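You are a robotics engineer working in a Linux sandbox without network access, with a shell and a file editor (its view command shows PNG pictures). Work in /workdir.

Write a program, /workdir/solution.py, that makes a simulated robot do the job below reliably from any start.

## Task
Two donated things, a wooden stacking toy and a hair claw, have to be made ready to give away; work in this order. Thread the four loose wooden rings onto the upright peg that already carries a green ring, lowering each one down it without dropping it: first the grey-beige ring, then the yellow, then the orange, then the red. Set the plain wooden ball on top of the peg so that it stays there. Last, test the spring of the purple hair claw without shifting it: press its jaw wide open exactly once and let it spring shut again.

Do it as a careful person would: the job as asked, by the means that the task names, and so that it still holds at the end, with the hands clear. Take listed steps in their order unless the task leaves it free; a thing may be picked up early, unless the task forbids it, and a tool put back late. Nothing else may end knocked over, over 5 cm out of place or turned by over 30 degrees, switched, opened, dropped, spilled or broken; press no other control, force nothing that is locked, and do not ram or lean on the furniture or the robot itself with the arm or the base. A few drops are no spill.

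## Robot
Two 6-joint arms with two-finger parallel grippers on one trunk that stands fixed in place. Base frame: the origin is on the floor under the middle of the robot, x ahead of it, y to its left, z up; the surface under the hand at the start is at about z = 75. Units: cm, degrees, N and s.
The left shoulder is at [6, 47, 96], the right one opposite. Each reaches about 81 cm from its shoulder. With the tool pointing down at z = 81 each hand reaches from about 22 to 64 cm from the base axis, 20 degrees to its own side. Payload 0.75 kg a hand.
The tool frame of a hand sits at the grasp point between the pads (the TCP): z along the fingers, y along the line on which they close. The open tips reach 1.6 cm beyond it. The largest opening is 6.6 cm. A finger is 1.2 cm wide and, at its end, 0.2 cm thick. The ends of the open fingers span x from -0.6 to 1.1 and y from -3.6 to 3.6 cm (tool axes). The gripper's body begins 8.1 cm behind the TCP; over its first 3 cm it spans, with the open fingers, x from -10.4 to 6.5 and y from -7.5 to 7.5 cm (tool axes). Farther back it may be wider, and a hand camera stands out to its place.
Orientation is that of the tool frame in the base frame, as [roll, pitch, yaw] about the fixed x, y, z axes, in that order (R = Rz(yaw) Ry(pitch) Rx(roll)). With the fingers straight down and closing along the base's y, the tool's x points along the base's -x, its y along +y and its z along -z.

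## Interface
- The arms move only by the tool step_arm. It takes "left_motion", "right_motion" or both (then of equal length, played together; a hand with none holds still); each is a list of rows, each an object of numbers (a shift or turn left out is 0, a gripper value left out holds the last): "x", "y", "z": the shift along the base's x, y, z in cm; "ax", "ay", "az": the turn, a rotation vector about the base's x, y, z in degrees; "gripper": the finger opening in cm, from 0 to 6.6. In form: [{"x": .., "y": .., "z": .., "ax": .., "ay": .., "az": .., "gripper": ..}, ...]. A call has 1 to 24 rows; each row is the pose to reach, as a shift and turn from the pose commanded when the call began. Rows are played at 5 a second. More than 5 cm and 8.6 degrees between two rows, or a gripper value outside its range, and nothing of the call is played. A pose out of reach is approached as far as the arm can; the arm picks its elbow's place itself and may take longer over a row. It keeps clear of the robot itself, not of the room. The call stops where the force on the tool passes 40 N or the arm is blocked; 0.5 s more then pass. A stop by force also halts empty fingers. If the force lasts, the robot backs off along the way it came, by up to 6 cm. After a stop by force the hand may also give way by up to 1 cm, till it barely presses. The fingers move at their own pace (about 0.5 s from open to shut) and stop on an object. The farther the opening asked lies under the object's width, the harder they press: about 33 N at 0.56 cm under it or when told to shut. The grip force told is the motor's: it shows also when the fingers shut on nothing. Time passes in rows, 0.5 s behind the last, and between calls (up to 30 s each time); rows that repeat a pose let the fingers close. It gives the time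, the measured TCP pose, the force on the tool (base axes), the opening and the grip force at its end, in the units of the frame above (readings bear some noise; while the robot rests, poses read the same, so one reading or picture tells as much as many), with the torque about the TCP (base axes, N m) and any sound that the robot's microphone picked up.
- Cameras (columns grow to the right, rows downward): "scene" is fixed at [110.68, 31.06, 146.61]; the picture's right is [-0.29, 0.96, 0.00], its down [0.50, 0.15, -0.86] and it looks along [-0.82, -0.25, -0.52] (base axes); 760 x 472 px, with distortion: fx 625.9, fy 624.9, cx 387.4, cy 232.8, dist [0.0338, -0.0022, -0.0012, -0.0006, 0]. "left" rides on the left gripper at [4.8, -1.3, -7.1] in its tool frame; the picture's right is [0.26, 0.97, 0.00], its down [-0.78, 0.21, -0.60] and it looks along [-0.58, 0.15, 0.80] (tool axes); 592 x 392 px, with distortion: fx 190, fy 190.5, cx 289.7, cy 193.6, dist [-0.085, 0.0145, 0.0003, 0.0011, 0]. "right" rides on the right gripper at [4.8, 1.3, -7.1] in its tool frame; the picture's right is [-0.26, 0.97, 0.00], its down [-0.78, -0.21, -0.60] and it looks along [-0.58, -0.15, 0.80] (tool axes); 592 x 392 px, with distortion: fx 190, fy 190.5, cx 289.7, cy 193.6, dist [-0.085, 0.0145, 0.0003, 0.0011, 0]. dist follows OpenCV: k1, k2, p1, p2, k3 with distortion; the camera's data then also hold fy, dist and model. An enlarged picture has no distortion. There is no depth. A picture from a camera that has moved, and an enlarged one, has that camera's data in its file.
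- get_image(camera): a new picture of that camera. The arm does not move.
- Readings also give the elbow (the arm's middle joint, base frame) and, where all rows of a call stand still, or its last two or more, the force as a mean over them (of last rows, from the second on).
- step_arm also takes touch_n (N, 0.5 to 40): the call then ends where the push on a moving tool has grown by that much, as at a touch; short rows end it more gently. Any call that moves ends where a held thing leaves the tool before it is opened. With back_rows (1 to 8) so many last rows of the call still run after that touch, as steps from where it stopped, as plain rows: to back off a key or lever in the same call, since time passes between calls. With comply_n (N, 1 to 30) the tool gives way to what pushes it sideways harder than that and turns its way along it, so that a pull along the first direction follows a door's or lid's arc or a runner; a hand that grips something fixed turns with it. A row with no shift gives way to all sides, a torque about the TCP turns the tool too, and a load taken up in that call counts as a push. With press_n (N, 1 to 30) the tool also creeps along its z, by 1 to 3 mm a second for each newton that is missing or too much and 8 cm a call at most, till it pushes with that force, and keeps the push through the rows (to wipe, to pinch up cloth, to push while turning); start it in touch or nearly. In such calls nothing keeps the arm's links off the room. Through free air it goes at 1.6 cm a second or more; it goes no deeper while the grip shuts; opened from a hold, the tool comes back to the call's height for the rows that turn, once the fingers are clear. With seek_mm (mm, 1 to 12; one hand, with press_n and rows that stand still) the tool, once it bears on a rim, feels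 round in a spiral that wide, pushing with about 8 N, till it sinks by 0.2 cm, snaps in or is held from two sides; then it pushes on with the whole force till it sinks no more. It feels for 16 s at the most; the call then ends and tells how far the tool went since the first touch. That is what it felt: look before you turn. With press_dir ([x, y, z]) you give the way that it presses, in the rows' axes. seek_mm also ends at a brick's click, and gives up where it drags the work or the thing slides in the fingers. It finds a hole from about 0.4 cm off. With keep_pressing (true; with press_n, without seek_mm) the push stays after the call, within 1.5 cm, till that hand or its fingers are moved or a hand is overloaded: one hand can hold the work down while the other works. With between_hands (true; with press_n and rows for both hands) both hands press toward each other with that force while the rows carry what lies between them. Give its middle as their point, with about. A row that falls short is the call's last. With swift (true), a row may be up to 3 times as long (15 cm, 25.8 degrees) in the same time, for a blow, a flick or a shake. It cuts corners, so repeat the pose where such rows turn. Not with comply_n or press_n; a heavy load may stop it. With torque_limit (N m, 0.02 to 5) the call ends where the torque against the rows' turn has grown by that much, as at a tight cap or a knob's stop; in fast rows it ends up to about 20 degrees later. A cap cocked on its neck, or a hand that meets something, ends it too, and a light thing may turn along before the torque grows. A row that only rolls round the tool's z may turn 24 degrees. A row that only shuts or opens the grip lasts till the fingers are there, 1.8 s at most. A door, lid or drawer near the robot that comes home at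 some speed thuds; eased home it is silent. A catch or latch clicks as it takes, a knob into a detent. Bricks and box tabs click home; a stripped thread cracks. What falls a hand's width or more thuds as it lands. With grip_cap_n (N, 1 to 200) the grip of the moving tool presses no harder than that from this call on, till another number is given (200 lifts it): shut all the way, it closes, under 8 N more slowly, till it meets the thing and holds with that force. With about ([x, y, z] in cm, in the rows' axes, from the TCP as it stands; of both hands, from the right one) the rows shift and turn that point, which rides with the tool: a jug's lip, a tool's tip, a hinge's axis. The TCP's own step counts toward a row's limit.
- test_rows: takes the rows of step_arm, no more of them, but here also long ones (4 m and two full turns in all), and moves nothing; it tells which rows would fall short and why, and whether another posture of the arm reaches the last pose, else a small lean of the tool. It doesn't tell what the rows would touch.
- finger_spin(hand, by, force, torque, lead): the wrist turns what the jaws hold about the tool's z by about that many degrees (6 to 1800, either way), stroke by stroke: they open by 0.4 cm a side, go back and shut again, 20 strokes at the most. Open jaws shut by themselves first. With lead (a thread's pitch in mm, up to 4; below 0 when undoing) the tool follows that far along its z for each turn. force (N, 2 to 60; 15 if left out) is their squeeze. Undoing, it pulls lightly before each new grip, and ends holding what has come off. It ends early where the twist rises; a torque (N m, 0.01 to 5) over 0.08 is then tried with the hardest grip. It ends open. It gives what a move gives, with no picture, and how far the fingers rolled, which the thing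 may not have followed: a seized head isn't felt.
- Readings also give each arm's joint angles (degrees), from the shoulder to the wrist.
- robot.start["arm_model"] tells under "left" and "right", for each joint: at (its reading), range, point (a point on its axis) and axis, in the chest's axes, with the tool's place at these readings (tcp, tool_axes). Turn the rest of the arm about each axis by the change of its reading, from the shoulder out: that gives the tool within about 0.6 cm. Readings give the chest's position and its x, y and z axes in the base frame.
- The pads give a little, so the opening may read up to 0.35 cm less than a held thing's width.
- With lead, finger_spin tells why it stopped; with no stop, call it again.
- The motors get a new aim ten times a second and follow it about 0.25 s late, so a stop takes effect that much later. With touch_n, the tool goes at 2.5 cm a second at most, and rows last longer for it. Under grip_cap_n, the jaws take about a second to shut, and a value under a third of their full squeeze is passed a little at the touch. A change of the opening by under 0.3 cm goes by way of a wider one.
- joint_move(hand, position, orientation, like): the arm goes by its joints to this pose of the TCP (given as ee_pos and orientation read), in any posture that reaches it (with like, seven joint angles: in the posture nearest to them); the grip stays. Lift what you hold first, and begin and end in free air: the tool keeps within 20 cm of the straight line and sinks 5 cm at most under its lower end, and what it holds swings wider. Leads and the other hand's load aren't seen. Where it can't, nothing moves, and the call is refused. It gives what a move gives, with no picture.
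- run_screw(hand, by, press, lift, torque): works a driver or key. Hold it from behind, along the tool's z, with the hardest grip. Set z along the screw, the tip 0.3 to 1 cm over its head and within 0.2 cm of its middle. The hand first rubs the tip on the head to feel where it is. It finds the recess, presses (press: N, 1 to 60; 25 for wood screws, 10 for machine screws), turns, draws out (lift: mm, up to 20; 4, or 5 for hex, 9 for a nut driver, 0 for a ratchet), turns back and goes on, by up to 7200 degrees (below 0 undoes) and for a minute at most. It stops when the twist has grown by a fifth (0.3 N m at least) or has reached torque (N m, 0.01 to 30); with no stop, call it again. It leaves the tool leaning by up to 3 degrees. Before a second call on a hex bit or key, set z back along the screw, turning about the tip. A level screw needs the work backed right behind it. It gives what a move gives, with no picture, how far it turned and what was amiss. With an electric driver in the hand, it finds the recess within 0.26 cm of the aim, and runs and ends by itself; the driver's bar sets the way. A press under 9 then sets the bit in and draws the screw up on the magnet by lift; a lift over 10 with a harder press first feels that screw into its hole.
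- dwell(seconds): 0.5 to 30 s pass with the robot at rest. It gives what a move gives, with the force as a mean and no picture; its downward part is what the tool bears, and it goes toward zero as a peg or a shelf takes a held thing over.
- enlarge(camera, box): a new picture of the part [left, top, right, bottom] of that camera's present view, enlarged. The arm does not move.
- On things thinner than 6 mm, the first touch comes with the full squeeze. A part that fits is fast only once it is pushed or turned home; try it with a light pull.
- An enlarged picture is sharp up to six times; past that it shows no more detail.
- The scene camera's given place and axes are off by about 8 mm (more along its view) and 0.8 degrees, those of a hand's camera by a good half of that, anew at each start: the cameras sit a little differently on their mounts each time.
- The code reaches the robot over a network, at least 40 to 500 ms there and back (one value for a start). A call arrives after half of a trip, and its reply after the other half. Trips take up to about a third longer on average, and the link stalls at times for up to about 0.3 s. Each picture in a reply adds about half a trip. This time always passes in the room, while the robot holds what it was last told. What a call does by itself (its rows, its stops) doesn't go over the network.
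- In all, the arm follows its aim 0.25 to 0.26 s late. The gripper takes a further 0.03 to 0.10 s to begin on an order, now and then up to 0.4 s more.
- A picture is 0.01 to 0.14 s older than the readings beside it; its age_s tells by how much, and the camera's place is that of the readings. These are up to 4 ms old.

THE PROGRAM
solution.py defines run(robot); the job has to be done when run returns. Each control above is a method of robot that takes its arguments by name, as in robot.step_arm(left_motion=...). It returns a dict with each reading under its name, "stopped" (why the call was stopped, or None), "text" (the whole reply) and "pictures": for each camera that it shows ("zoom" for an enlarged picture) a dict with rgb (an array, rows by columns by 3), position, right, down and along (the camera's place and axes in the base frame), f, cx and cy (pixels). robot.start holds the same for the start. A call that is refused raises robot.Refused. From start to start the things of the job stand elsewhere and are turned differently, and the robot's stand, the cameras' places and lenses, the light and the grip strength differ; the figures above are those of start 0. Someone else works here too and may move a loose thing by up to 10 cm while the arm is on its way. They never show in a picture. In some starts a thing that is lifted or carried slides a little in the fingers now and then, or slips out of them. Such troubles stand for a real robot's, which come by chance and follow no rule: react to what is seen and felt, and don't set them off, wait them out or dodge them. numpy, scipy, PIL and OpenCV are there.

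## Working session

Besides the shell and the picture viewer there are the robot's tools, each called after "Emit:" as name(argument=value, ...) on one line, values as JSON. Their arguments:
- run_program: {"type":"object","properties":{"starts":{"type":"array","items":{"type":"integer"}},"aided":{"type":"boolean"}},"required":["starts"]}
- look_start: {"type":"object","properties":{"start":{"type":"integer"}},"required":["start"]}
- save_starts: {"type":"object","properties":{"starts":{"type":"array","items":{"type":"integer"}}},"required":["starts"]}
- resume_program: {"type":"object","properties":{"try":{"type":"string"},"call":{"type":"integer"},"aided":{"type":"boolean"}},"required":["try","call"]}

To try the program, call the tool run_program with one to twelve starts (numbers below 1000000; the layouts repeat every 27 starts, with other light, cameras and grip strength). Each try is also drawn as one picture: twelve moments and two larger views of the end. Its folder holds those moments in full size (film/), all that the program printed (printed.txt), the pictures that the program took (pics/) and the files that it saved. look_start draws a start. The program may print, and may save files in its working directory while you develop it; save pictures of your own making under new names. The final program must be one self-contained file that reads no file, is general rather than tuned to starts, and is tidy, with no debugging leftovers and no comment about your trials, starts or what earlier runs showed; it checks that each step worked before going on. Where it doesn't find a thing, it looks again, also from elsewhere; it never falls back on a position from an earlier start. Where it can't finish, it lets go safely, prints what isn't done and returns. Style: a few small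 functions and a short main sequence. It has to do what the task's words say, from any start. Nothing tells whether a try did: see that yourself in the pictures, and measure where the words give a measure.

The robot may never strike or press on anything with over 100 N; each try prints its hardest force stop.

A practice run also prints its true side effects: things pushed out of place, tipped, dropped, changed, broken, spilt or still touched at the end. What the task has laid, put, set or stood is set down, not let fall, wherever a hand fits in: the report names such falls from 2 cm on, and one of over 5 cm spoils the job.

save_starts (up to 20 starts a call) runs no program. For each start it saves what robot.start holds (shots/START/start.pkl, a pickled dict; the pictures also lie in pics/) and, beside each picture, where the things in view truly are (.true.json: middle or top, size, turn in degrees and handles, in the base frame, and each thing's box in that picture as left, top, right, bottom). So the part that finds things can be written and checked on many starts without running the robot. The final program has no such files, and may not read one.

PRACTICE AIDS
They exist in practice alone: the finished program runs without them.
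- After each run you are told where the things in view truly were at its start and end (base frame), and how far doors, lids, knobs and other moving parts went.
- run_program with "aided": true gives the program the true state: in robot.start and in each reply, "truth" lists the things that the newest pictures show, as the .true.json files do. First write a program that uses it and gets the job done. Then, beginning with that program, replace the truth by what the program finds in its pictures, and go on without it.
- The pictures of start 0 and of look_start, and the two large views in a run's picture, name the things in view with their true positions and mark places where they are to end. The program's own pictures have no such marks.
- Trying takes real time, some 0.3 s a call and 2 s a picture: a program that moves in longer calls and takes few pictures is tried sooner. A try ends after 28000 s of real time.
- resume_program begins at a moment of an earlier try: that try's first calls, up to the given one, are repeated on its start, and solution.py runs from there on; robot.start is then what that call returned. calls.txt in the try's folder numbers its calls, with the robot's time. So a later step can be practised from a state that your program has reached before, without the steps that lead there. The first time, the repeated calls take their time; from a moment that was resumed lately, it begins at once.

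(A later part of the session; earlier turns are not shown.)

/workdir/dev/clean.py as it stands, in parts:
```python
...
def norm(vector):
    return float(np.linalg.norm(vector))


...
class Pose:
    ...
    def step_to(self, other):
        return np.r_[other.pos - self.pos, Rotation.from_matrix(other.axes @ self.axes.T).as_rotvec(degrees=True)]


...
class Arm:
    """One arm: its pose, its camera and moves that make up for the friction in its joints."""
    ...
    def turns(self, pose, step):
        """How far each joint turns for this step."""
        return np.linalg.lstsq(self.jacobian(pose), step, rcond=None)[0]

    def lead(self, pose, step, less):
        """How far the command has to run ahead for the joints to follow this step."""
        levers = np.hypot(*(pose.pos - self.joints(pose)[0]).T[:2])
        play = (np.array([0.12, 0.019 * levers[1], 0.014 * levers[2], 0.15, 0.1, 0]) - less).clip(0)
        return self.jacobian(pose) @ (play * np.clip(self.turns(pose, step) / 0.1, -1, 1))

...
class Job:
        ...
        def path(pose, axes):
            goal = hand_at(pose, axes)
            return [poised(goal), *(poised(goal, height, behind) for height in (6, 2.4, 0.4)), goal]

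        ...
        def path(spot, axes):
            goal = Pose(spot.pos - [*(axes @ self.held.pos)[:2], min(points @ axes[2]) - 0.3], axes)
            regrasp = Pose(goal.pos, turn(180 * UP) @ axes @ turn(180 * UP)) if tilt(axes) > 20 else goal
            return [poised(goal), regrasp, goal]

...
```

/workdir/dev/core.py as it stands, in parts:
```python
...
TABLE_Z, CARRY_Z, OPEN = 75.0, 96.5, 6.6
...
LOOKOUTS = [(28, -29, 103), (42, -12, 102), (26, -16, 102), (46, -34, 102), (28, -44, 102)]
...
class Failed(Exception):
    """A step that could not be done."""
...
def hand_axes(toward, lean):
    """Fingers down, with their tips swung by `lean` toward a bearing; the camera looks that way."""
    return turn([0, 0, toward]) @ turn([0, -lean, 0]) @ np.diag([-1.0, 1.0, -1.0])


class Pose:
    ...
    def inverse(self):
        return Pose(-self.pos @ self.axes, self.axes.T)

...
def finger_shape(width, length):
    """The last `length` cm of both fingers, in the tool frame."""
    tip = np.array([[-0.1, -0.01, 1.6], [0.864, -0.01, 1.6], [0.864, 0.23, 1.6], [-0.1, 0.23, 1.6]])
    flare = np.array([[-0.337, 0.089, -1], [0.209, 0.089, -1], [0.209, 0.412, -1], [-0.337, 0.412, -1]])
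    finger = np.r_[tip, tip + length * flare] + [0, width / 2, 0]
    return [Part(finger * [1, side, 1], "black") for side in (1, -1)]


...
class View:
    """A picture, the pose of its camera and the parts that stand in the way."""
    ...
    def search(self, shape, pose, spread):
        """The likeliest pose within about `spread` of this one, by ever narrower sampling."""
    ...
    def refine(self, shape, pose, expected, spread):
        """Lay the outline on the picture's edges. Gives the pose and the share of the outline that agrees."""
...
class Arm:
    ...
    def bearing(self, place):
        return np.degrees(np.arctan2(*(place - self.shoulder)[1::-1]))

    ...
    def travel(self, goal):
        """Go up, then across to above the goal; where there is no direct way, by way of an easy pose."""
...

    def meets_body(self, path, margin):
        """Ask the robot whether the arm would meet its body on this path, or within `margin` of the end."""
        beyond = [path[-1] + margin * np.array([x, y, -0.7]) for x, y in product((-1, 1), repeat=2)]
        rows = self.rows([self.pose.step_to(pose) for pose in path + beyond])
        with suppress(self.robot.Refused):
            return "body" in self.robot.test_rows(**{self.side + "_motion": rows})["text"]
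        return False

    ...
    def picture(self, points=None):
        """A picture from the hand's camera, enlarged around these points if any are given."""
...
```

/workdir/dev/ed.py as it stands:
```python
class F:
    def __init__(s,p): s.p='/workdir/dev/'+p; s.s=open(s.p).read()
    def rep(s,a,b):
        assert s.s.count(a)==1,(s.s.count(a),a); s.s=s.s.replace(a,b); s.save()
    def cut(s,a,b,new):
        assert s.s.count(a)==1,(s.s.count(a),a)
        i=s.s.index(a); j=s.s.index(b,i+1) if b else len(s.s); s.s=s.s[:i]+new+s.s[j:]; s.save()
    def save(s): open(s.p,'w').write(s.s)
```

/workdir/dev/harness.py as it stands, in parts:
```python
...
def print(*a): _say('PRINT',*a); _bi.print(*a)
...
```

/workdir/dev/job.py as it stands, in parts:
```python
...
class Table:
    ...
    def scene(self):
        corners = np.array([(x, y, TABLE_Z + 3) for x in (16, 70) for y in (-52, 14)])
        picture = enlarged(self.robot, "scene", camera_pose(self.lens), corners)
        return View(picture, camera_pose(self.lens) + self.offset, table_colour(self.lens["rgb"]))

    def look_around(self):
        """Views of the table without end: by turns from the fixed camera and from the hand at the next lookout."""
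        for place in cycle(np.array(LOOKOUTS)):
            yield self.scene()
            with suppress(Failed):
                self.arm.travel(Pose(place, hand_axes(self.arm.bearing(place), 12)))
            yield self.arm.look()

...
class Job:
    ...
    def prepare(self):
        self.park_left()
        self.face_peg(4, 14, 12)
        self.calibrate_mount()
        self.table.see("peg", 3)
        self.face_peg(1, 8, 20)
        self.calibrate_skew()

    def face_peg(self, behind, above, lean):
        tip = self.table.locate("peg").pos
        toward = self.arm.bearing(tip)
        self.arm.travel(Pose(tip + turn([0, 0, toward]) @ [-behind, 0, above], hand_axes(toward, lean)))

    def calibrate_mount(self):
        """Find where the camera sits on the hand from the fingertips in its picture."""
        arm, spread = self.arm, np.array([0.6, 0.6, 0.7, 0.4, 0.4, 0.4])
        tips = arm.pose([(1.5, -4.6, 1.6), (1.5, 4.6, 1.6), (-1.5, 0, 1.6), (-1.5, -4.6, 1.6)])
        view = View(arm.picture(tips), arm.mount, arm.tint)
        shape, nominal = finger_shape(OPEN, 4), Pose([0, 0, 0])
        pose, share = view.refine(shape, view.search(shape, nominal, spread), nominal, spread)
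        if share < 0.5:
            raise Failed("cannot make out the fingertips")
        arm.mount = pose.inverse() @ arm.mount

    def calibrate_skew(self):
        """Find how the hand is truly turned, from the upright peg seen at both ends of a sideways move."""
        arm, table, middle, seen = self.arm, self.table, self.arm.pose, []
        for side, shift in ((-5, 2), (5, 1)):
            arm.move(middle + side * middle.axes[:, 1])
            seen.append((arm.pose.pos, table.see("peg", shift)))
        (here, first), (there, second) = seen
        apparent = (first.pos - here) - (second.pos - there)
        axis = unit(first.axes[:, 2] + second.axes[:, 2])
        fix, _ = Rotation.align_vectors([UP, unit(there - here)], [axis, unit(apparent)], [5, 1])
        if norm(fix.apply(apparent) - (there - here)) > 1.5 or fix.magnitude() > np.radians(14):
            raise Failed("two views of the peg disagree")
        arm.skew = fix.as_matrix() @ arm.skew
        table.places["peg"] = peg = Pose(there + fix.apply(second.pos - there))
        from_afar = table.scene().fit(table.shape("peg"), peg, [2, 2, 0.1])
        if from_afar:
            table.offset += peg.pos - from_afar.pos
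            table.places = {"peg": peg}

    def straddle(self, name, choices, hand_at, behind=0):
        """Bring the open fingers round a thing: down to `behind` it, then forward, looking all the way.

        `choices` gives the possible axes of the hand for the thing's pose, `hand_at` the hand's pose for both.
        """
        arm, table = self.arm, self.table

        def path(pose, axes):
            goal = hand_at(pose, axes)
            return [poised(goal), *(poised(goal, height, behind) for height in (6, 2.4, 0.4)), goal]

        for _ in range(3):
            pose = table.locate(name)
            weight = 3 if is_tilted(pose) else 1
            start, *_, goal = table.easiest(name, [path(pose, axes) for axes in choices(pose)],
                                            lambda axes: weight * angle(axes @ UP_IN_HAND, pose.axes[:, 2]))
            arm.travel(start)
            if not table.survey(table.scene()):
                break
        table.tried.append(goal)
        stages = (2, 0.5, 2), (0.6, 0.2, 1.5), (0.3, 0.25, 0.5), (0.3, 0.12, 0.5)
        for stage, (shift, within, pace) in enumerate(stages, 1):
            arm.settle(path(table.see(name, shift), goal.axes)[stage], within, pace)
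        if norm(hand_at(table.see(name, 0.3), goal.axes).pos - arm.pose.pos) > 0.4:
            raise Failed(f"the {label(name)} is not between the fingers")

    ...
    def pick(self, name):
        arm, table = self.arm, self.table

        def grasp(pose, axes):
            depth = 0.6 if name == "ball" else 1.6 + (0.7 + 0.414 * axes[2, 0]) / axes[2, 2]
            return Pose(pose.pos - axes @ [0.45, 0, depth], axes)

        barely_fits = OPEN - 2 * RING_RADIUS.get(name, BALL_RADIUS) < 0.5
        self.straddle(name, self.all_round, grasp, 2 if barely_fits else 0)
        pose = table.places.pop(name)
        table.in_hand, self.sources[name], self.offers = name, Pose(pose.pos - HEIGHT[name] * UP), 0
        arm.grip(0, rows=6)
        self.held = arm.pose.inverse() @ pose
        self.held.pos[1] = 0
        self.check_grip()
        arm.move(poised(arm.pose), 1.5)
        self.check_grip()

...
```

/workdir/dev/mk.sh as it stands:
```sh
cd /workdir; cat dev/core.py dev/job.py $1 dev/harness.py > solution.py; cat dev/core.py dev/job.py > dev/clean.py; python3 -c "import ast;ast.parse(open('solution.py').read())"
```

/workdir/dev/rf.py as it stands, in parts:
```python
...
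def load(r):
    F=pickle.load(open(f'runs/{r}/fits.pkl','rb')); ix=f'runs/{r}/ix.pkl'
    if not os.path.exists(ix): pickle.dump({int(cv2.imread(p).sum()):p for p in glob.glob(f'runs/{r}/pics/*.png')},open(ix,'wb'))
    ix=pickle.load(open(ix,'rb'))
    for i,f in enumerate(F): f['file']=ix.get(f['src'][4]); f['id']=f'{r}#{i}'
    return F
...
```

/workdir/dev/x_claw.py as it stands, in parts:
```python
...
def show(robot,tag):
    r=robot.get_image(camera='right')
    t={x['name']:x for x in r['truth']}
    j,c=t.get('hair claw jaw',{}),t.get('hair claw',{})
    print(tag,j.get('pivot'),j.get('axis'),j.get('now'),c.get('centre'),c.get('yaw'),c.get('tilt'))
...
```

Emit:
run_program(starts=[1014,1021], aided=true)

```text
start 1014: the program ran to its end; ended at 388 s after 246 calls; force stops 0; side effects: none; picture: runs/044_start1014/film.png
truly, at the start (base frame, cm): stacking ring middle [61.3, -17.2, 75.9], turned -33.0 degrees; stacking peg middle [44.0, -23.0, 81.3], turned -90.0 degrees; stacking ring middle [47.0, -11.3, 75.9], turned 166.0 degrees; stacking ring middle [44.9, -31.8, 75.9], turned 155.0 degrees; stacking ring middle [33.4, -26.4, 75.9], turned 93.0 degrees; wooden ball middle [52.6, 2.3, 77.2], turned -150.0 degrees; hair claw jaw middle [40.8, 0.0, 76.7], turned to -0.0 degrees (shut 0.0, open 60.0); hair claw middle [38.4, 0.0, 77.2], turned -90.0 degrees; stacking ring middle [44.0, -23.0, 77.7], turned -90.0 degrees
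truly, at the end (base frame, cm): stacking ring middle [44.1, -23.2, 79.6], turned -40.0 degrees; stacking peg middle [44.0, -23.1, 81.3], turned -90.0 degrees; stacking ring middle [44.1, -23.1, 81.4], turned 158.0 degrees; stacking ring middle [43.9, -23.3, 83.3], turned 106.0 degrees; stacking ring middle [44.0, -23.2, 85.1], turned 160.0 degrees; wooden ball middle [44.1, -23.1, 88.3], turned -166.0 degrees; hair claw jaw middle [41.1, 0.0, 76.7], turned to -0.0 degrees (shut 0.0, open 60.0); hair claw middle [38.6, 0.0, 77.2], turned -90.0 degrees; stacking ring middle [44.0, -23.1, 77.7], turned -90.0 degrees; gift box lid middle [59.9, 27.0, 83.9], turned -88.0 degrees; packing card middle [52.0, 59.0, 75.0], turned -90.0 degrees; gift box middle [59.9, 27.0, 79.8], turned -88.0 degrees; ink pad middle [64.0, 55.0, 75.8], turned -90.0 degrees; rubber stamp middle [62.0, 65.0, 78.9], turned -90.0 degrees; song book middle [61.1, -33.0, 75.6], turned -102.0 degrees
truly, parts that move: hair claw jaw turns from 0 (shut) to 60 (open) degrees: -0 at the start, -0 to 60 on the way, -0 at the end; rear wheels turns from 0 (shut) to 360 (open) degrees: -0 at the start, -0 to -0 on the way, -0 at the end; front wheels turns from 0 (shut) to 360 (open) degrees: -0 at the start, -0 to -0 on the way, -0 at the end
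Trying again: the hand does not come to rest at its place.

start 1021: the program ran to its end; ended at 355 s after 232 calls; force stops 0; side effects: none; picture: runs/044_start1021/film.png
truly, at the start (base frame, cm): stacking ring middle [62.6, -16.4, 75.9], turned 112.0 degrees; stacking peg middle [44.3, -25.0, 81.3], turned 87.0 degrees; stacking ring middle [52.2, -10.4, 75.9], turned -114.0 degrees; stacking ring middle [46.5, -36.7, 75.9], turned 62.0 degrees; stacking ring middle [27.8, -25.9, 75.9], turned -115.0 degrees; wooden ball middle [56.9, 3.1, 77.2], turned 27.0 degrees; hair claw jaw middle [40.8, 0.0, 76.7], turned to -0.0 degrees (shut 0.0, open 60.0); hair claw middle [38.4, 0.0, 77.2], turned -90.0 degrees; stacking ring middle [44.3, -25.0, 77.7], turned 87.0 degrees
truly, at the end (base frame, cm): stacking ring middle [43.7, -25.2, 79.6], turned 76.0 degrees; stacking peg middle [43.9, -25.1, 81.3], turned 87.0 degrees; stacking ring middle [43.7, -25.1, 81.4], turned -119.0 degrees; stacking ring middle [44.0, -25.1, 83.3], turned 16.0 degrees; stacking ring middle [44.1, -25.2, 85.1], turned 148.0 degrees; wooden ball middle [44.0, -25.1, 88.3], turned -16.0 degrees; hair claw jaw middle [40.8, 0.0, 76.7], turned to -0.0 degrees (shut 0.0, open 60.0); hair claw middle [38.3, 0.0, 77.2], turned -91.0 degrees; stacking ring middle [43.9, -25.1, 77.7], turned 87.0 degrees; gift box lid middle [59.9, 27.0, 83.9], turned -88.0 degrees; packing card middle [52.0, 59.0, 75.0], turned -90.0 degrees; gift box middle [59.9, 27.0, 79.8], turned -88.0 degrees; ink pad middle [64.0, 55.0, 75.8], turned -90.0 degrees; rubber stamp middle [62.0, 65.0, 78.9], turned -90.0 degrees; song book middle [61.1, -33.0, 75.6], turned -102.0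 degrees
truly, parts that move: hair claw jaw turns from 0 (shut) to 60 (open) degrees: -0 at the start, -0 to 60 on the way, -0 at the end; rear wheels turns from 0 (shut) to 360 (open) degrees: -0 at the start, -0 to -0 on the way, -0 at the end; front wheels turns from 0 (shut) to 360 (open) degrees: -0 at the start, -0 to -0 on the way, -0 at the end
```

```bash
cd /workdir; for s in 1014 1021; do awk '/> pick ball/{f=1} /HOLE/{f=0} f' runs/043_start$s/out.txt | grep -vE 'fit#.* (peg|claw)|survey' | cut -c1-170; echo; done
```

```text
awk: fatal: cannot open file `runs/043_start1014/out.txt' for reading: No such file or directory
awk: fatal: cannot open file `runs/043_start1021/out.txt' for reading: No such file or directory
```

```bash
cd /workdir; grep -B22 -A3 PRINT runs/044_start1014/out.txt | cut -c1-170; echo;  awk '/> pick ball/{f=1} /HOLE/{f=0} f' runs/044_start1021/out.txt | grep -vE 'fit#.* (peg|claw)|survey' | cut -c1-150
```

```text
167   261s > pick ball
168   261s !! None ['every row is in reach']
170   265s > survey
170   265s   fit#134 peg share 0.77 like 0.84 ok d [-0.65 -0.81  0.2 ] [ 1.2 -0.3 -0. ] err [-0.34 -0.45  0.12] true [44.0, -23.0, 81.3] tilt 0
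170   265s   fit#135 ball share 1.00 like 1.00 ok d [-0.29 -0.3  -0.52] [0. 0. 0.] err [-0.83 -0.51 -0.87] true [52.6, 2.3, 77.2] tilt 0
170   265s   fit#136 claw share 0.95 like 1.00 ok d [-0.11 -0.09 -0.15] [ 0.6 -1.4 -0.1] err [-0.95 -0.33 -0.36] true [39.6, 0.0, 78.1] [0.0, -1.0, 0.0] now -0.0
170   265s < survey False at [49.14 -2.51 95.51] lean 33 w 6.59
171   265s   fit#137 ball share 0.92 like 1.00 ok d [1.06 0.69 0.13] [-0.  0. -0.] err [ 0.52  0.48 -0.22] true [52.6, 2.3, 77.2] tilt 0
172   269s     mv [  3.11   3.96 -11.78] miss [-0.19 -0.06 -1.17] F [8.3, 7.4, -0.7] w 6.59
173   271s     mv [0.19 0.06 1.17] miss [-0.05 -0.08 -0.48] F [15.1, 13.7, -1.8] w 6.59
174   271s   fit#138 ball share 0.91 like 1.00 ok d [-0.61  0.22  0.04] [-0.  0.  0.] err [-0.09  0.7  -0.18] true [52.6, 2.3, 77.2] tilt 0
175   273s     mv [-0.03  1.11 -3.08] miss [-0.1   0.06  0.11] F [9.8, 11.4, -2.8] w 6.59
176   273s   fit#139 ball share 0.93 like 1.00 ok d [-0.19 -0.06 -0.  ] [-0. -0. -0.] err [-0.28  0.63 -0.18] true [52.6, 2.3, 77.2] tilt 0
177   276s     mv [ 0.21  0.32 -2.11] miss [-0.01  0.01  0.22] F [8.2, 7.1, -1.1] w 6.59
178   276s   fit#140 ball share 0.95 like 0.99 ok d [-0.15 -0.04  0.04] [-0.  0.  0.] err [-0.43  0.6  -0.14] true [52.6, 2.3, 77.2] tilt 0
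179   278s     mv [-0.09  0.05 -0.58] miss [ 0.02 -0.1  -0.14] F [2.7, 3.0, -1.4] w 6.59
180   280s     mv [-0.02  0.1   0.14] miss [0.09 0.08 0.28] F [12.0, 10.8, -2.4] w 6.59
181   281s     mv [-0.09 -0.08 -0.28] miss [-0.46 -0.24 -0.76] F [-6.7, -5.7, -1.0] w 6.59
182   283s     mv [0.46 0.24 0.76] miss [0.41 0.29 0.91] F [1.5, 0.5, 0.4] w 6.59
183   285s     mv [-0.41 -0.29 -0.91] miss [-0.2  -0.08 -0.4 ] F [4.4, 6.0, -1.8] w 6.59
184   287s     mv [0.2  0.08 0.4 ] miss [0.25 0.08 0.1 ] F [13.5, 12.0, -2.3] w 6.59
185   288s     mv [-0.25 -0.08 -0.1 ] miss [-0.17 -0.3  -0.63] F [16.9, 16.0, -5.3] w 6.59
185   288s PRINT Trying again: the hand does not come to rest at its place.
185   288s > let_go
186   292s     mv [ 0.    0.   19.32] miss [0.61 0.7  0.73] F [-11.0, -10.8, -4.7] w 6.59
186   292s < let_go None at [52.62  3.32 97.23] lean 35 w 6.59

167   250s > pick ball
168   250s !! None ['every row is in reach']
170   254s   fit#138 ball share 1.00 like 0.90 ok d [-0.19 -0.68 -1.29] [-0. -0. -0.] err [-0.04 -1.52 -1.35] true [56.9, 3.1, 77.2] tilt 0
171   254s   fit#140 ball share 0.93 like 1.00 ok d [0.09 0.26 0.01] [ 0. -0. -0.] err [ 0.24 -0.57 -0.04] true [56.9, 3.1, 77.2] tilt 0
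172   258s     mv [  3.03   4.42 -11.38] miss [-0.15 -0.03 -1.17] F [5.1, 3.5, -1.1] w 6.57
173   260s     mv [0.15 0.03 1.17] miss [-0.   -0.02 -0.36] F [13.2, 10.9, -2.4] w 6.57
174   260s   fit#141 ball share 0.95 like 1.00 ok d [0.37 0.02 0.13] [-0. -0. -0.] err [ 0.61 -0.55  0.08] true [56.9, 3.1, 77.2] tilt 0
175   262s     mv [ 1.14  1.1  -3.12] miss [0.   0.11 0.08] F [4.3, 2.7, -2.5] w 6.57
176   262s   fit#142 ball share 0.98 like 1.00 ok d [-0.09 -0.06  0.08] [-0.  0.  0.] err [ 0.52 -0.61  0.17] true [56.9, 3.1, 77.2] tilt 0
177   265s     mv [ 0.34  0.42 -1.99] miss [-0.16 -0.02  0.16] F [10.8, 8.4, -2.2] w 6.57
178   265s   fit#143 ball share 0.93 like 0.95 ok d [ 0.01 -0.01  0.02] [ 0. -0.  0.] err [ 0.52 -0.62  0.18] true [56.9, 3.1, 77.2] tilt 0
179   267s     mv [ 0.25  0.13 -0.55] miss [ 0.07 -0.16  0.01] F [-9.7, -8.4, -0.9] w 6.57
180   269s     mv [-0.07  0.16 -0.01] miss [-0.06 -0.02 -0.22] F [18.0, 14.0, -2.9] w 6.57
181   270s     mv [0.06 0.02 0.22] miss [0.22 0.13 0.57] F [9.5, 9.2, -0.4] w 6.57
182   272s     mv [-0.22 -0.13 -0.57] miss [-0.15 -0.12 -0.26] F [-5.2, -4.8, 0.1] w 6.57
183   274s     mv [0.15 0.12 0.26] miss [-0.04 -0.06 -0.35] F [21.4, 17.5, -4.3] w 6.57
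184   275s     mv [0.04 0.06 0.35] miss [0.21 0.26 0.62] F [14.7, 12.8, -2.5] w 6.57
185   277s     mv [-0.21 -0.26 -0.62] miss [-0.13 -0.06 -0.3 ] F [-7.2, -6.6, 0.4] w 6.57
186   277s   fit#144 ball share 0.86 like 0.95 ok d [-0.06 -0.03 -0.01] [ 0.  0. -0.] err [ 0.46 -0.65  0.18] true [56.9, 3.1, 77.2] tilt 0
187   280s     grip (0,) 4.36 23.8 [57.3   2.38 77.86]
188   284s     mv [-3.93 -5.38 18.64] miss [0.22 0.39 0.36] F [-13.5, -11.2, -6.2] w 4.36
188   284s < pick None at [53.59 -2.61 96.86] lean 40 w 4.36
191   290s   fit#145 ball share 0.77 like 0.91 ok d [-0.11  0.78 -0.14] [ 0. -0.  0.] err [-0.29  0.9   0.22] true [36.4, -15.5, 107.6] tilt 53
```

```bash
cd /workdir; cat > /tmp/ov.py <<'E'
import pickle,glob,sys,numpy as np
sys.path.insert(0,'dev')
import clean as C
np.set_printoptions(precision=2,suppress=True,linewidth=200)
rows=[]
class R: pass
for f in sorted(glob.glob('runs/0[234]*/log.pkl')):
    if int(f[5:8])<25: continue
    L=pickle.load(open(f,'rb'))
    r=R(); r.start=dict(L[0][2])
    if 'arm_model' not in r.start or 'right' not in r.start['pictures']: continue
    r.start['pictures']={k:{**v,'rgb':np.full((30,30,3),200,np.uint8)} for k,v in r.start['pictures'].items()}
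    a=C.Arm(r,'right')
    for i,(n,k,x) in enumerate(L):
        if n=='step_arm' and 'right_motion' in k and 'gripper' not in k['right_motion'][0] and len(k)==1:
            M=np.array([[w[c] for c in ('x','y','z','ax','ay','az')] for w in k['right_motion']])
            if C.norm(M[-1,:3])>1.0: continue
            a.reading=L[i-1][2]; p0=a.pose; q0=np.array(a.reading['right_joint angles']); a.reading=x; p1=a.pose
            want=a.turns(p0,M[-1]); lead=a.turns(p0,M[-2]-M[-1]); got=a.turns(p0,p0.step_to(p1))
            rad=np.hypot(*(p0.pos-a.shoulder)[:2])
            rows.append(np.r_[rad,q0[3],want[:3],lead[:3],got[:3],C.norm((p1.pos-p0.pos-M[-1,:3])*[1,1,.5]),L[i-1][0]=='step_arm'])
A=np.array(rows); np.save('/tmp/ov.npy',A)
for lo,hi in zip([20,35,45,55,60,64,67,70],[35,45,55,60,64,67,70,80]):
    m=(A[:,0]>=lo)&(A[:,0]<hi); s=f'{lo}-{hi} n={m.sum()} miss {np.percentile(A[m,11],[50,90])}'
    for j in range(3):
        mm=m&(abs(A[:,2+j])>.1); sg=np.sign(A[mm,2+j]); ov=(A[mm,8+j]-A[mm,2+j])*sg
        s+=f' | j{j} lead {np.median(A[mm,5+j]*sg):.2f} over+ {np.percentile(ov[sg>0],[25,50,75])} over- {np.percentile(ov[sg<0],[25,50,75])}' if j else ''
    print(s)
E
python3 /tmp/ov.py
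```

```text
Traceback (most recent call last):
  File "/tmp/ov.py", line 18, in <module>
    a.reading=L[i-1][2]; p0=a.pose; q0=np.array(a.reading['right_joint angles']); a.reading=x; p1=a.pose
                            ^^^^^^
  File "/workdir/dev/clean.py", line 374, in pose
    axes = Rotation.from_euler("xyz", self.reading[self.side + "_orientation"], degrees=True).as_matrix()
                                      ~~~~~~~~~~~~^^^^^^^^^^^^^^^^^^^^^^^^^^^^
KeyError: 'right_orientation'
```

```bash
cd /workdir; sed -i "s/a.reading=L\[i-1\]\[2\];/a.reading=next(y[2] for y in L[i-1::-1] if 'right_orientation' in y[2]);/" /tmp/ov.py; python3 /tmp/ov.py
```

```text
20-35 n=187 miss [0.11 0.27] | j1 lead 0.60 over+ [-0.24 -0.08  0.06] over- [-0.33 -0.22 -0.18] | j2 lead 0.20 over+ [-0.09 -0.01  0.08] over- [-0.18 -0.1   0.02]
35-45 n=700 miss [0.1  0.19] | j1 lead 0.74 over+ [-0.18 -0.09  0.03] over- [-0.15 -0.06  0.08] | j2 lead 0.38 over+ [-0.04  0.09  0.21] over- [-0.12  0.01  0.18]
45-55 n=380 miss [0.12 0.25] | j1 lead 0.95 over+ [-0.15 -0.04  0.05] over- [-0.48 -0.23 -0.11] | j2 lead 0.36 over+ [-0.05  0.13  0.3 ] over- [-0.13  0.05  0.22]
55-60 n=202 miss [0.14 0.28] | j1 lead 1.07 over+ [-0.17 -0.05  0.09] over- [-0.28 -0.17 -0.09] | j2 lead 0.38 over+ [-0.12  0.07  0.39] over- [-0.04  0.09  0.27]
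60-64 n=97 miss [0.15 0.32] | j1 lead 1.15 over+ [-0.15 -0.02  0.13] over- [-0.38 -0.2  -0.11] | j2 lead 0.41 over+ [0.13 0.29 0.53] over- [-0.14  0.12  0.33]
64-67 n=55 miss [0.14 0.27] | j1 lead 1.21 over+ [-0.11 -0.    0.15] over- [-0.22 -0.15  0.04] | j2 lead 0.47 over+ [0.07 0.29 0.45] over- [-0.21  0.08  0.15]
67-70 n=80 miss [0.19 0.36] | j1 lead 1.27 over+ [-0.14 -0.01  0.12] over- [-0.14 -0.12 -0.03] | j2 lead 0.49 over+ [0.08 0.28 0.58] over- [-0.16  0.08  0.3 ]
70-80 n=41 miss [0.2  0.43] | j1 lead 1.32 over+ [-0.23 -0.04  0.06] over- [-0.18 -0.08 -0.06] | j2 lead 0.51 over+ [0.15 0.32 0.53] over- [-0.42  0.08  0.34]
```

```bash
cd /workdir; cat > /tmp/ov2.py <<'E'
import pickle,glob,sys,numpy as np
sys.path.insert(0,'dev')
import clean as C
np.set_printoptions(precision=2,suppress=True,linewidth=220,floatmode='fixed',sign=' ')
class R: pass
for run,rg in (('044_start1014',range(179,186)),('044_start1021',range(179,186)),('039_start49',range(167,173))):
    L=pickle.load(open(f'runs/{run}/log.pkl','rb'))
    r=R(); r.start=dict(L[0][2])
    r.start['pictures']={k:{**v,'rgb':np.full((30,30,3),200,np.uint8)} for k,v in r.start['pictures'].items()}
    a=C.Arm(r,'right')
    for i in rg:
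        n,k,x=L[i]; M=np.array([[w[c] for c in ('x','y','z','ax','ay','az')] for w in k['right_motion']])
        a.reading=next(y[2] for y in L[i-1::-1] if 'right_orientation' in y[2]); p0=a.pose; q0=np.array(a.reading['right_joint angles']); a.reading=x; p1=a.pose
        print(i,'want',a.turns(p0,M[-1])[[0,1,2,4]],'lead',a.turns(p0,M[-2]-M[-1])[[0,1,2,4]],'got',a.turns(p0,p0.step_to(p1))[[0,1,2,4]],'dq',(x['right_joint angles']-q0).round(1).tolist())
    print(x['right_joint angles'])
E
python3 /tmp/ov2.py
```

```text
179 want [ 0.12  0.48  0.22 -0.79] lead [ 0.20  1.21  0.69 -0.23] got [ 0.08  0.46  0.54 -1.08] dq [0.1, 0.5, 0.0, 0.5, -0.1, -1.0, 0.0]
180 want [ 0.04  0.01 -0.30  0.29] lead [ 0.03  0.02 -0.50  0.08] got [-0.00 -0.09 -0.57  0.45] dq [0.0, 0.0, 0.0, -0.8, 0.3, 0.6, 0.0]
181 want [ 0.04  0.09  0.29 -0.17] lead [ 0.11  1.20  0.51 -0.11] got [ 0.20 -0.00  1.73 -0.75] dq [0.2, 0.0, 0.0, 1.8, -0.3, -0.9, 0.2]
182 want [-0.16  0.02 -1.31  0.52] lead [-0.06  0.88 -0.34 -0.04] got [-0.23 -0.15 -2.52  1.06] dq [-0.3, 0.0, 0.0, -2.8, -0.1, 1.2, -0.2]
183 want [ 0.07  0.04  1.42 -0.63] lead [ 0.09  1.15  0.45 -0.13] got [ 0.10  0.30  1.48 -0.30] dq [0.2, 0.3, 0.0, 1.4, 0.3, -0.3, 0.0]
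184 want [-0.04 -0.29 -0.01 -0.34] lead [-0.07 -1.20 -0.13  0.05] got [-0.12 -0.08 -0.45 -0.63] dq [-0.2, 0.0, 0.0, -0.5, -0.2, -0.6, 0.0]
185 want [ 0.08 -0.23  0.46  0.28] lead [-0.02 -1.16  0.14  0.06] got [ 0.07 -0.19  1.48 -0.28] dq [0.1, -0.2, 0.0, 1.4, -0.2, -0.2, 0.2]
[45.2, 61.2, 0.0, 51.0, 11.4, 35.7, -26.6]
179 want [ 0.10  1.58 -2.24  0.62] lead [ 0.10  1.31 -0.47  0.06] got [ 0.09  1.28 -1.67  0.20] dq [0.0, 1.3, 0.0, -1.7, -1.8, 0.3, 1.6]
180 want [ 0.01  0.31 -0.60  0.42] lead [-0.00  1.36 -0.57  0.11] got [-0.01  0.40 -0.33  0.14] dq [0.1, 0.5, 0.0, -0.5, 0.9, 0.2, -0.7]
181 want [ 0.02 -0.09 -0.27  0.28] lead [ 0.06 -1.25 -0.49  0.02] got [-0.00 -0.09 -1.24  0.83] dq [0.0, -0.1, 0.0, -1.3, -0.7, 1.0, 0.4]
182 want [ 0.03 -0.05  1.07 -0.60] lead [ 0.04 -0.29  0.53 -0.04] got [ 0.02 -0.00  1.22 -0.18] dq [0.0, 0.0, 0.0, 1.3, 0.3, -0.3, -0.1]
183 want [ 0.01 -0.07 -0.11 -0.44] lead [ 0.02 -0.81 -0.40 -0.08] got [ 0.02  0.06  0.31 -0.99] dq [0.0, 0.0, 0.0, 0.4, 0.1, -1.0, -0.2]
184 want [-0.01 -0.14 -0.40  0.55] lead [ 0.02 -1.39 -0.36 -0.09] got [-0.01 -0.09 -1.43  0.87] dq [0.0, 0.0, 0.0, -1.5, 0.0, 0.9, 0.2]
185 want [-0.01 -0.12  1.15 -0.38] lead [ 0.02 -1.13  0.36  0.00] got [ 0.02 -0.05  1.47 -0.43] dq [0.0, 0.0, 0.0, 1.4, 0.1, -0.5, -0.3]
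[41.3, 67.6, 0.0, 39.5, 16.5, 35.0, -19.9]
167 want [-0.06  3.92 -3.77  0.07] lead [-0.09  1.13 -0.11 -0.14] got [-0.08  3.61 -2.81 -0.17] dq [0.0, 3.9, 0.0, -3.3, 0.4, 0.0, -0.7]
168 want [ 0.02  0.34 -1.03  0.28] lead [-0.01  1.37 -0.60  0.11] got [ 0.03  0.09 -1.31  0.39] dq [-0.1, 0.2, 0.0, -1.6, -0.3, 0.6, 0.5]
169 want [-0.02  0.21  0.36 -0.15] lead [-0.05  1.27  0.67 -0.14] got [-0.05  0.60 -1.40  0.71] dq [0.1, 0.5, 0.0, -1.3, 0.1, 0.7, 0.0]
170 want [ 0.03 -0.47  1.91 -0.94] lead [ 0.06 -1.24  0.43 -0.03] got [ 0.01 -0.06  3.25 -1.68] dq [0.0, 0.2, 0.0, 2.8, -0.2, -1.6, 0.0]
171 want [ 0.02 -0.69 -0.79  0.48] lead [ 0.03 -1.49 -0.04 -0.19] got [ 0.06 -0.44 -1.82  0.74] dq [0.0, -0.2, 0.0, -2.4, 0.2, 1.1, 0.1]
172 want [-0.04 -0.37  1.25 -0.36] lead [-0.01 -1.25  0.30  0.03] got [ 0.05 -0.29  1.79 -0.87] dq [0.0, -0.3, 0.0, 1.9, 0.1, -1.0, -0.5]
[43.5, 70.3, 0.0, 31.5, 2.9, 43.3, 0.0]
```

```bash
cd /workdir/dev; python3 - <<'E'
from ed import F
j=F('job.py')
j.rep("""        for place in cycle(np.array(LOOKOUTS)):
            yield self.scene()
            with suppress(Failed):
                self.arm.travel(Pose(place, hand_axes(self.arm.bearing(place), 12)))
""","""        for place in cycle(LOOKOUTS):
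            yield self.scene()
            with suppress(Failed):
                self.arm.hover(place)
""")
F('job.py').rep("""        self.face_peg(4, 14, 12)
        self.calibrate_mount()
""","""        self.calibrate_mount()
        self.face_peg(4, 14, 12)
""")
s=open('job.py').read(); a=s.index("    def calibrate_mount"); b=s.index("    def calibrate_skew")
s=s[:a]+'''    def fit_fingertips(self, margin, least):
        """Correct the camera's place on the hand from the fingertips in its picture. False where they do not show."""
        arm, spread = self.arm, np.array([0.6, 0.6, 0.7, 0.4, 0.4, 0.4])
        tips = np.concatenate([part.points for part in finger_shape(OPEN + 2 * margin, 1)])
        view = View(arm.picture(arm.pose(tips)), arm.mount, arm.tint)
        shape, nominal = finger_shape(OPEN, 4), Pose([0, 0, 0])
        pose, share = view.refine(shape, view.search(shape, nominal, spread * margin / 3), nominal, spread)
        if share > least:
            arm.mount = pose.inverse() @ arm.mount
        return share > least

    def calibrate_mount(self):
        """Find where the camera sits on the hand, first roughly and then finely."""
        for place in LOOKOUTS:
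            self.arm.hover(place)
            if self.fit_fingertips(5, 0.4) and self.fit_fingertips(1.3, 0.7):
                return
        raise Failed("cannot make out the fingertips")

'''+s[b:]
open('job.py','w').write(s)
F('job.py').rep("def straddle(self, name, choices, hand_at, behind=0):","def straddle(self, name, choices, hand_at, behind=0, leeway=0.12):")
F('job.py').rep("(0.3, 0.12, 0.5)","(0.3, leeway, 0.5)")
F('job.py').rep("goal.axes).pos - arm.pose.pos) > 0.4:","goal.axes).pos - arm.pose.pos) > leeway + 0.28:")
F('job.py').rep("grasp, 2 if barely_fits else 0)",'grasp, 2 if barely_fits else 0, 0.22 if name == "ball" else 0.12)')
F('core.py').rep("""    def meets_body(self""","""    def hover(self, place):
        self.travel(Pose(place, hand_axes(self.bearing(place), 12)))

    def meets_body(self""")
E
cd ..; sh dev/mk.sh; python3 - <<'E'
import pickle,glob
L=pickle.load(open('/workdir/runs/044_start1021/log.pkl','rb'))
print({k:v for k,v in L[0][2]['pictures']['right'].items()})
for n,k,r in L[1:30]:
    if n=='enlarge' and k['camera']=='right': print(k,{a:b for a,b in r['pictures']['zoom'].items() if a in('f','cx','cy')})
print(len(glob.glob('/workdir/runs/04*/pics/*_right.png')))
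E
```

```text
{'position': array([ 22.39, -21.3 , 121.03]), 'right': array([ 0.2542,  0.9671, -0.0102]), 'down': array([ 0.7797, -0.1986,  0.5939]), 'along': array([ 0.5723, -0.159 , -0.8045]), 'f': 190.0, 'cx': 289.7, 'cy': 193.6, 'fy': 190.5, 'dist': array([-0.085 ,  0.0145,  0.0003,  0.0011,  0.    ]), 'model': 'radial', 'age_s': 0.026}
{'camera': 'right', 'box': [194, 120, 380, 210]} {'f': 584.7, 'cx': 305.6, 'cy': 287.5}
{'camera': 'right', 'box': [226, 0, 343, 158]} {'f': 421.2, 'cx': 309.5, 'cy': 471.4}
{'camera': 'right', 'box': [258, 0, 401, 134]} {'f': 480.9, 'cx': 183.8, 'cy': 544.7}
{'camera': 'right', 'box': [177, 0, 286, 150]} {'f': 432.4, 'cx': 444.1, 'cy': 491.8}
{'camera': 'right', 'box': [200, 0, 327, 94]} {'f': 663.4, 'cx': 399.6, 'cy': 748.3}
{'camera': 'right', 'box': [224, 46, 349, 165]} {'f': 581.6, 'cx': 307.2, 'cy': 480.0}
{'camera': 'right', 'box': [224, 84, 358, 194]} {'f': 653.0, 'cx': 291.7, 'cy': 391.1}
{'camera': 'right', 'box': [219, 116, 369, 226]} {'f': 662.9, 'cx': 280.5, 'cy': 277.9}
58
```

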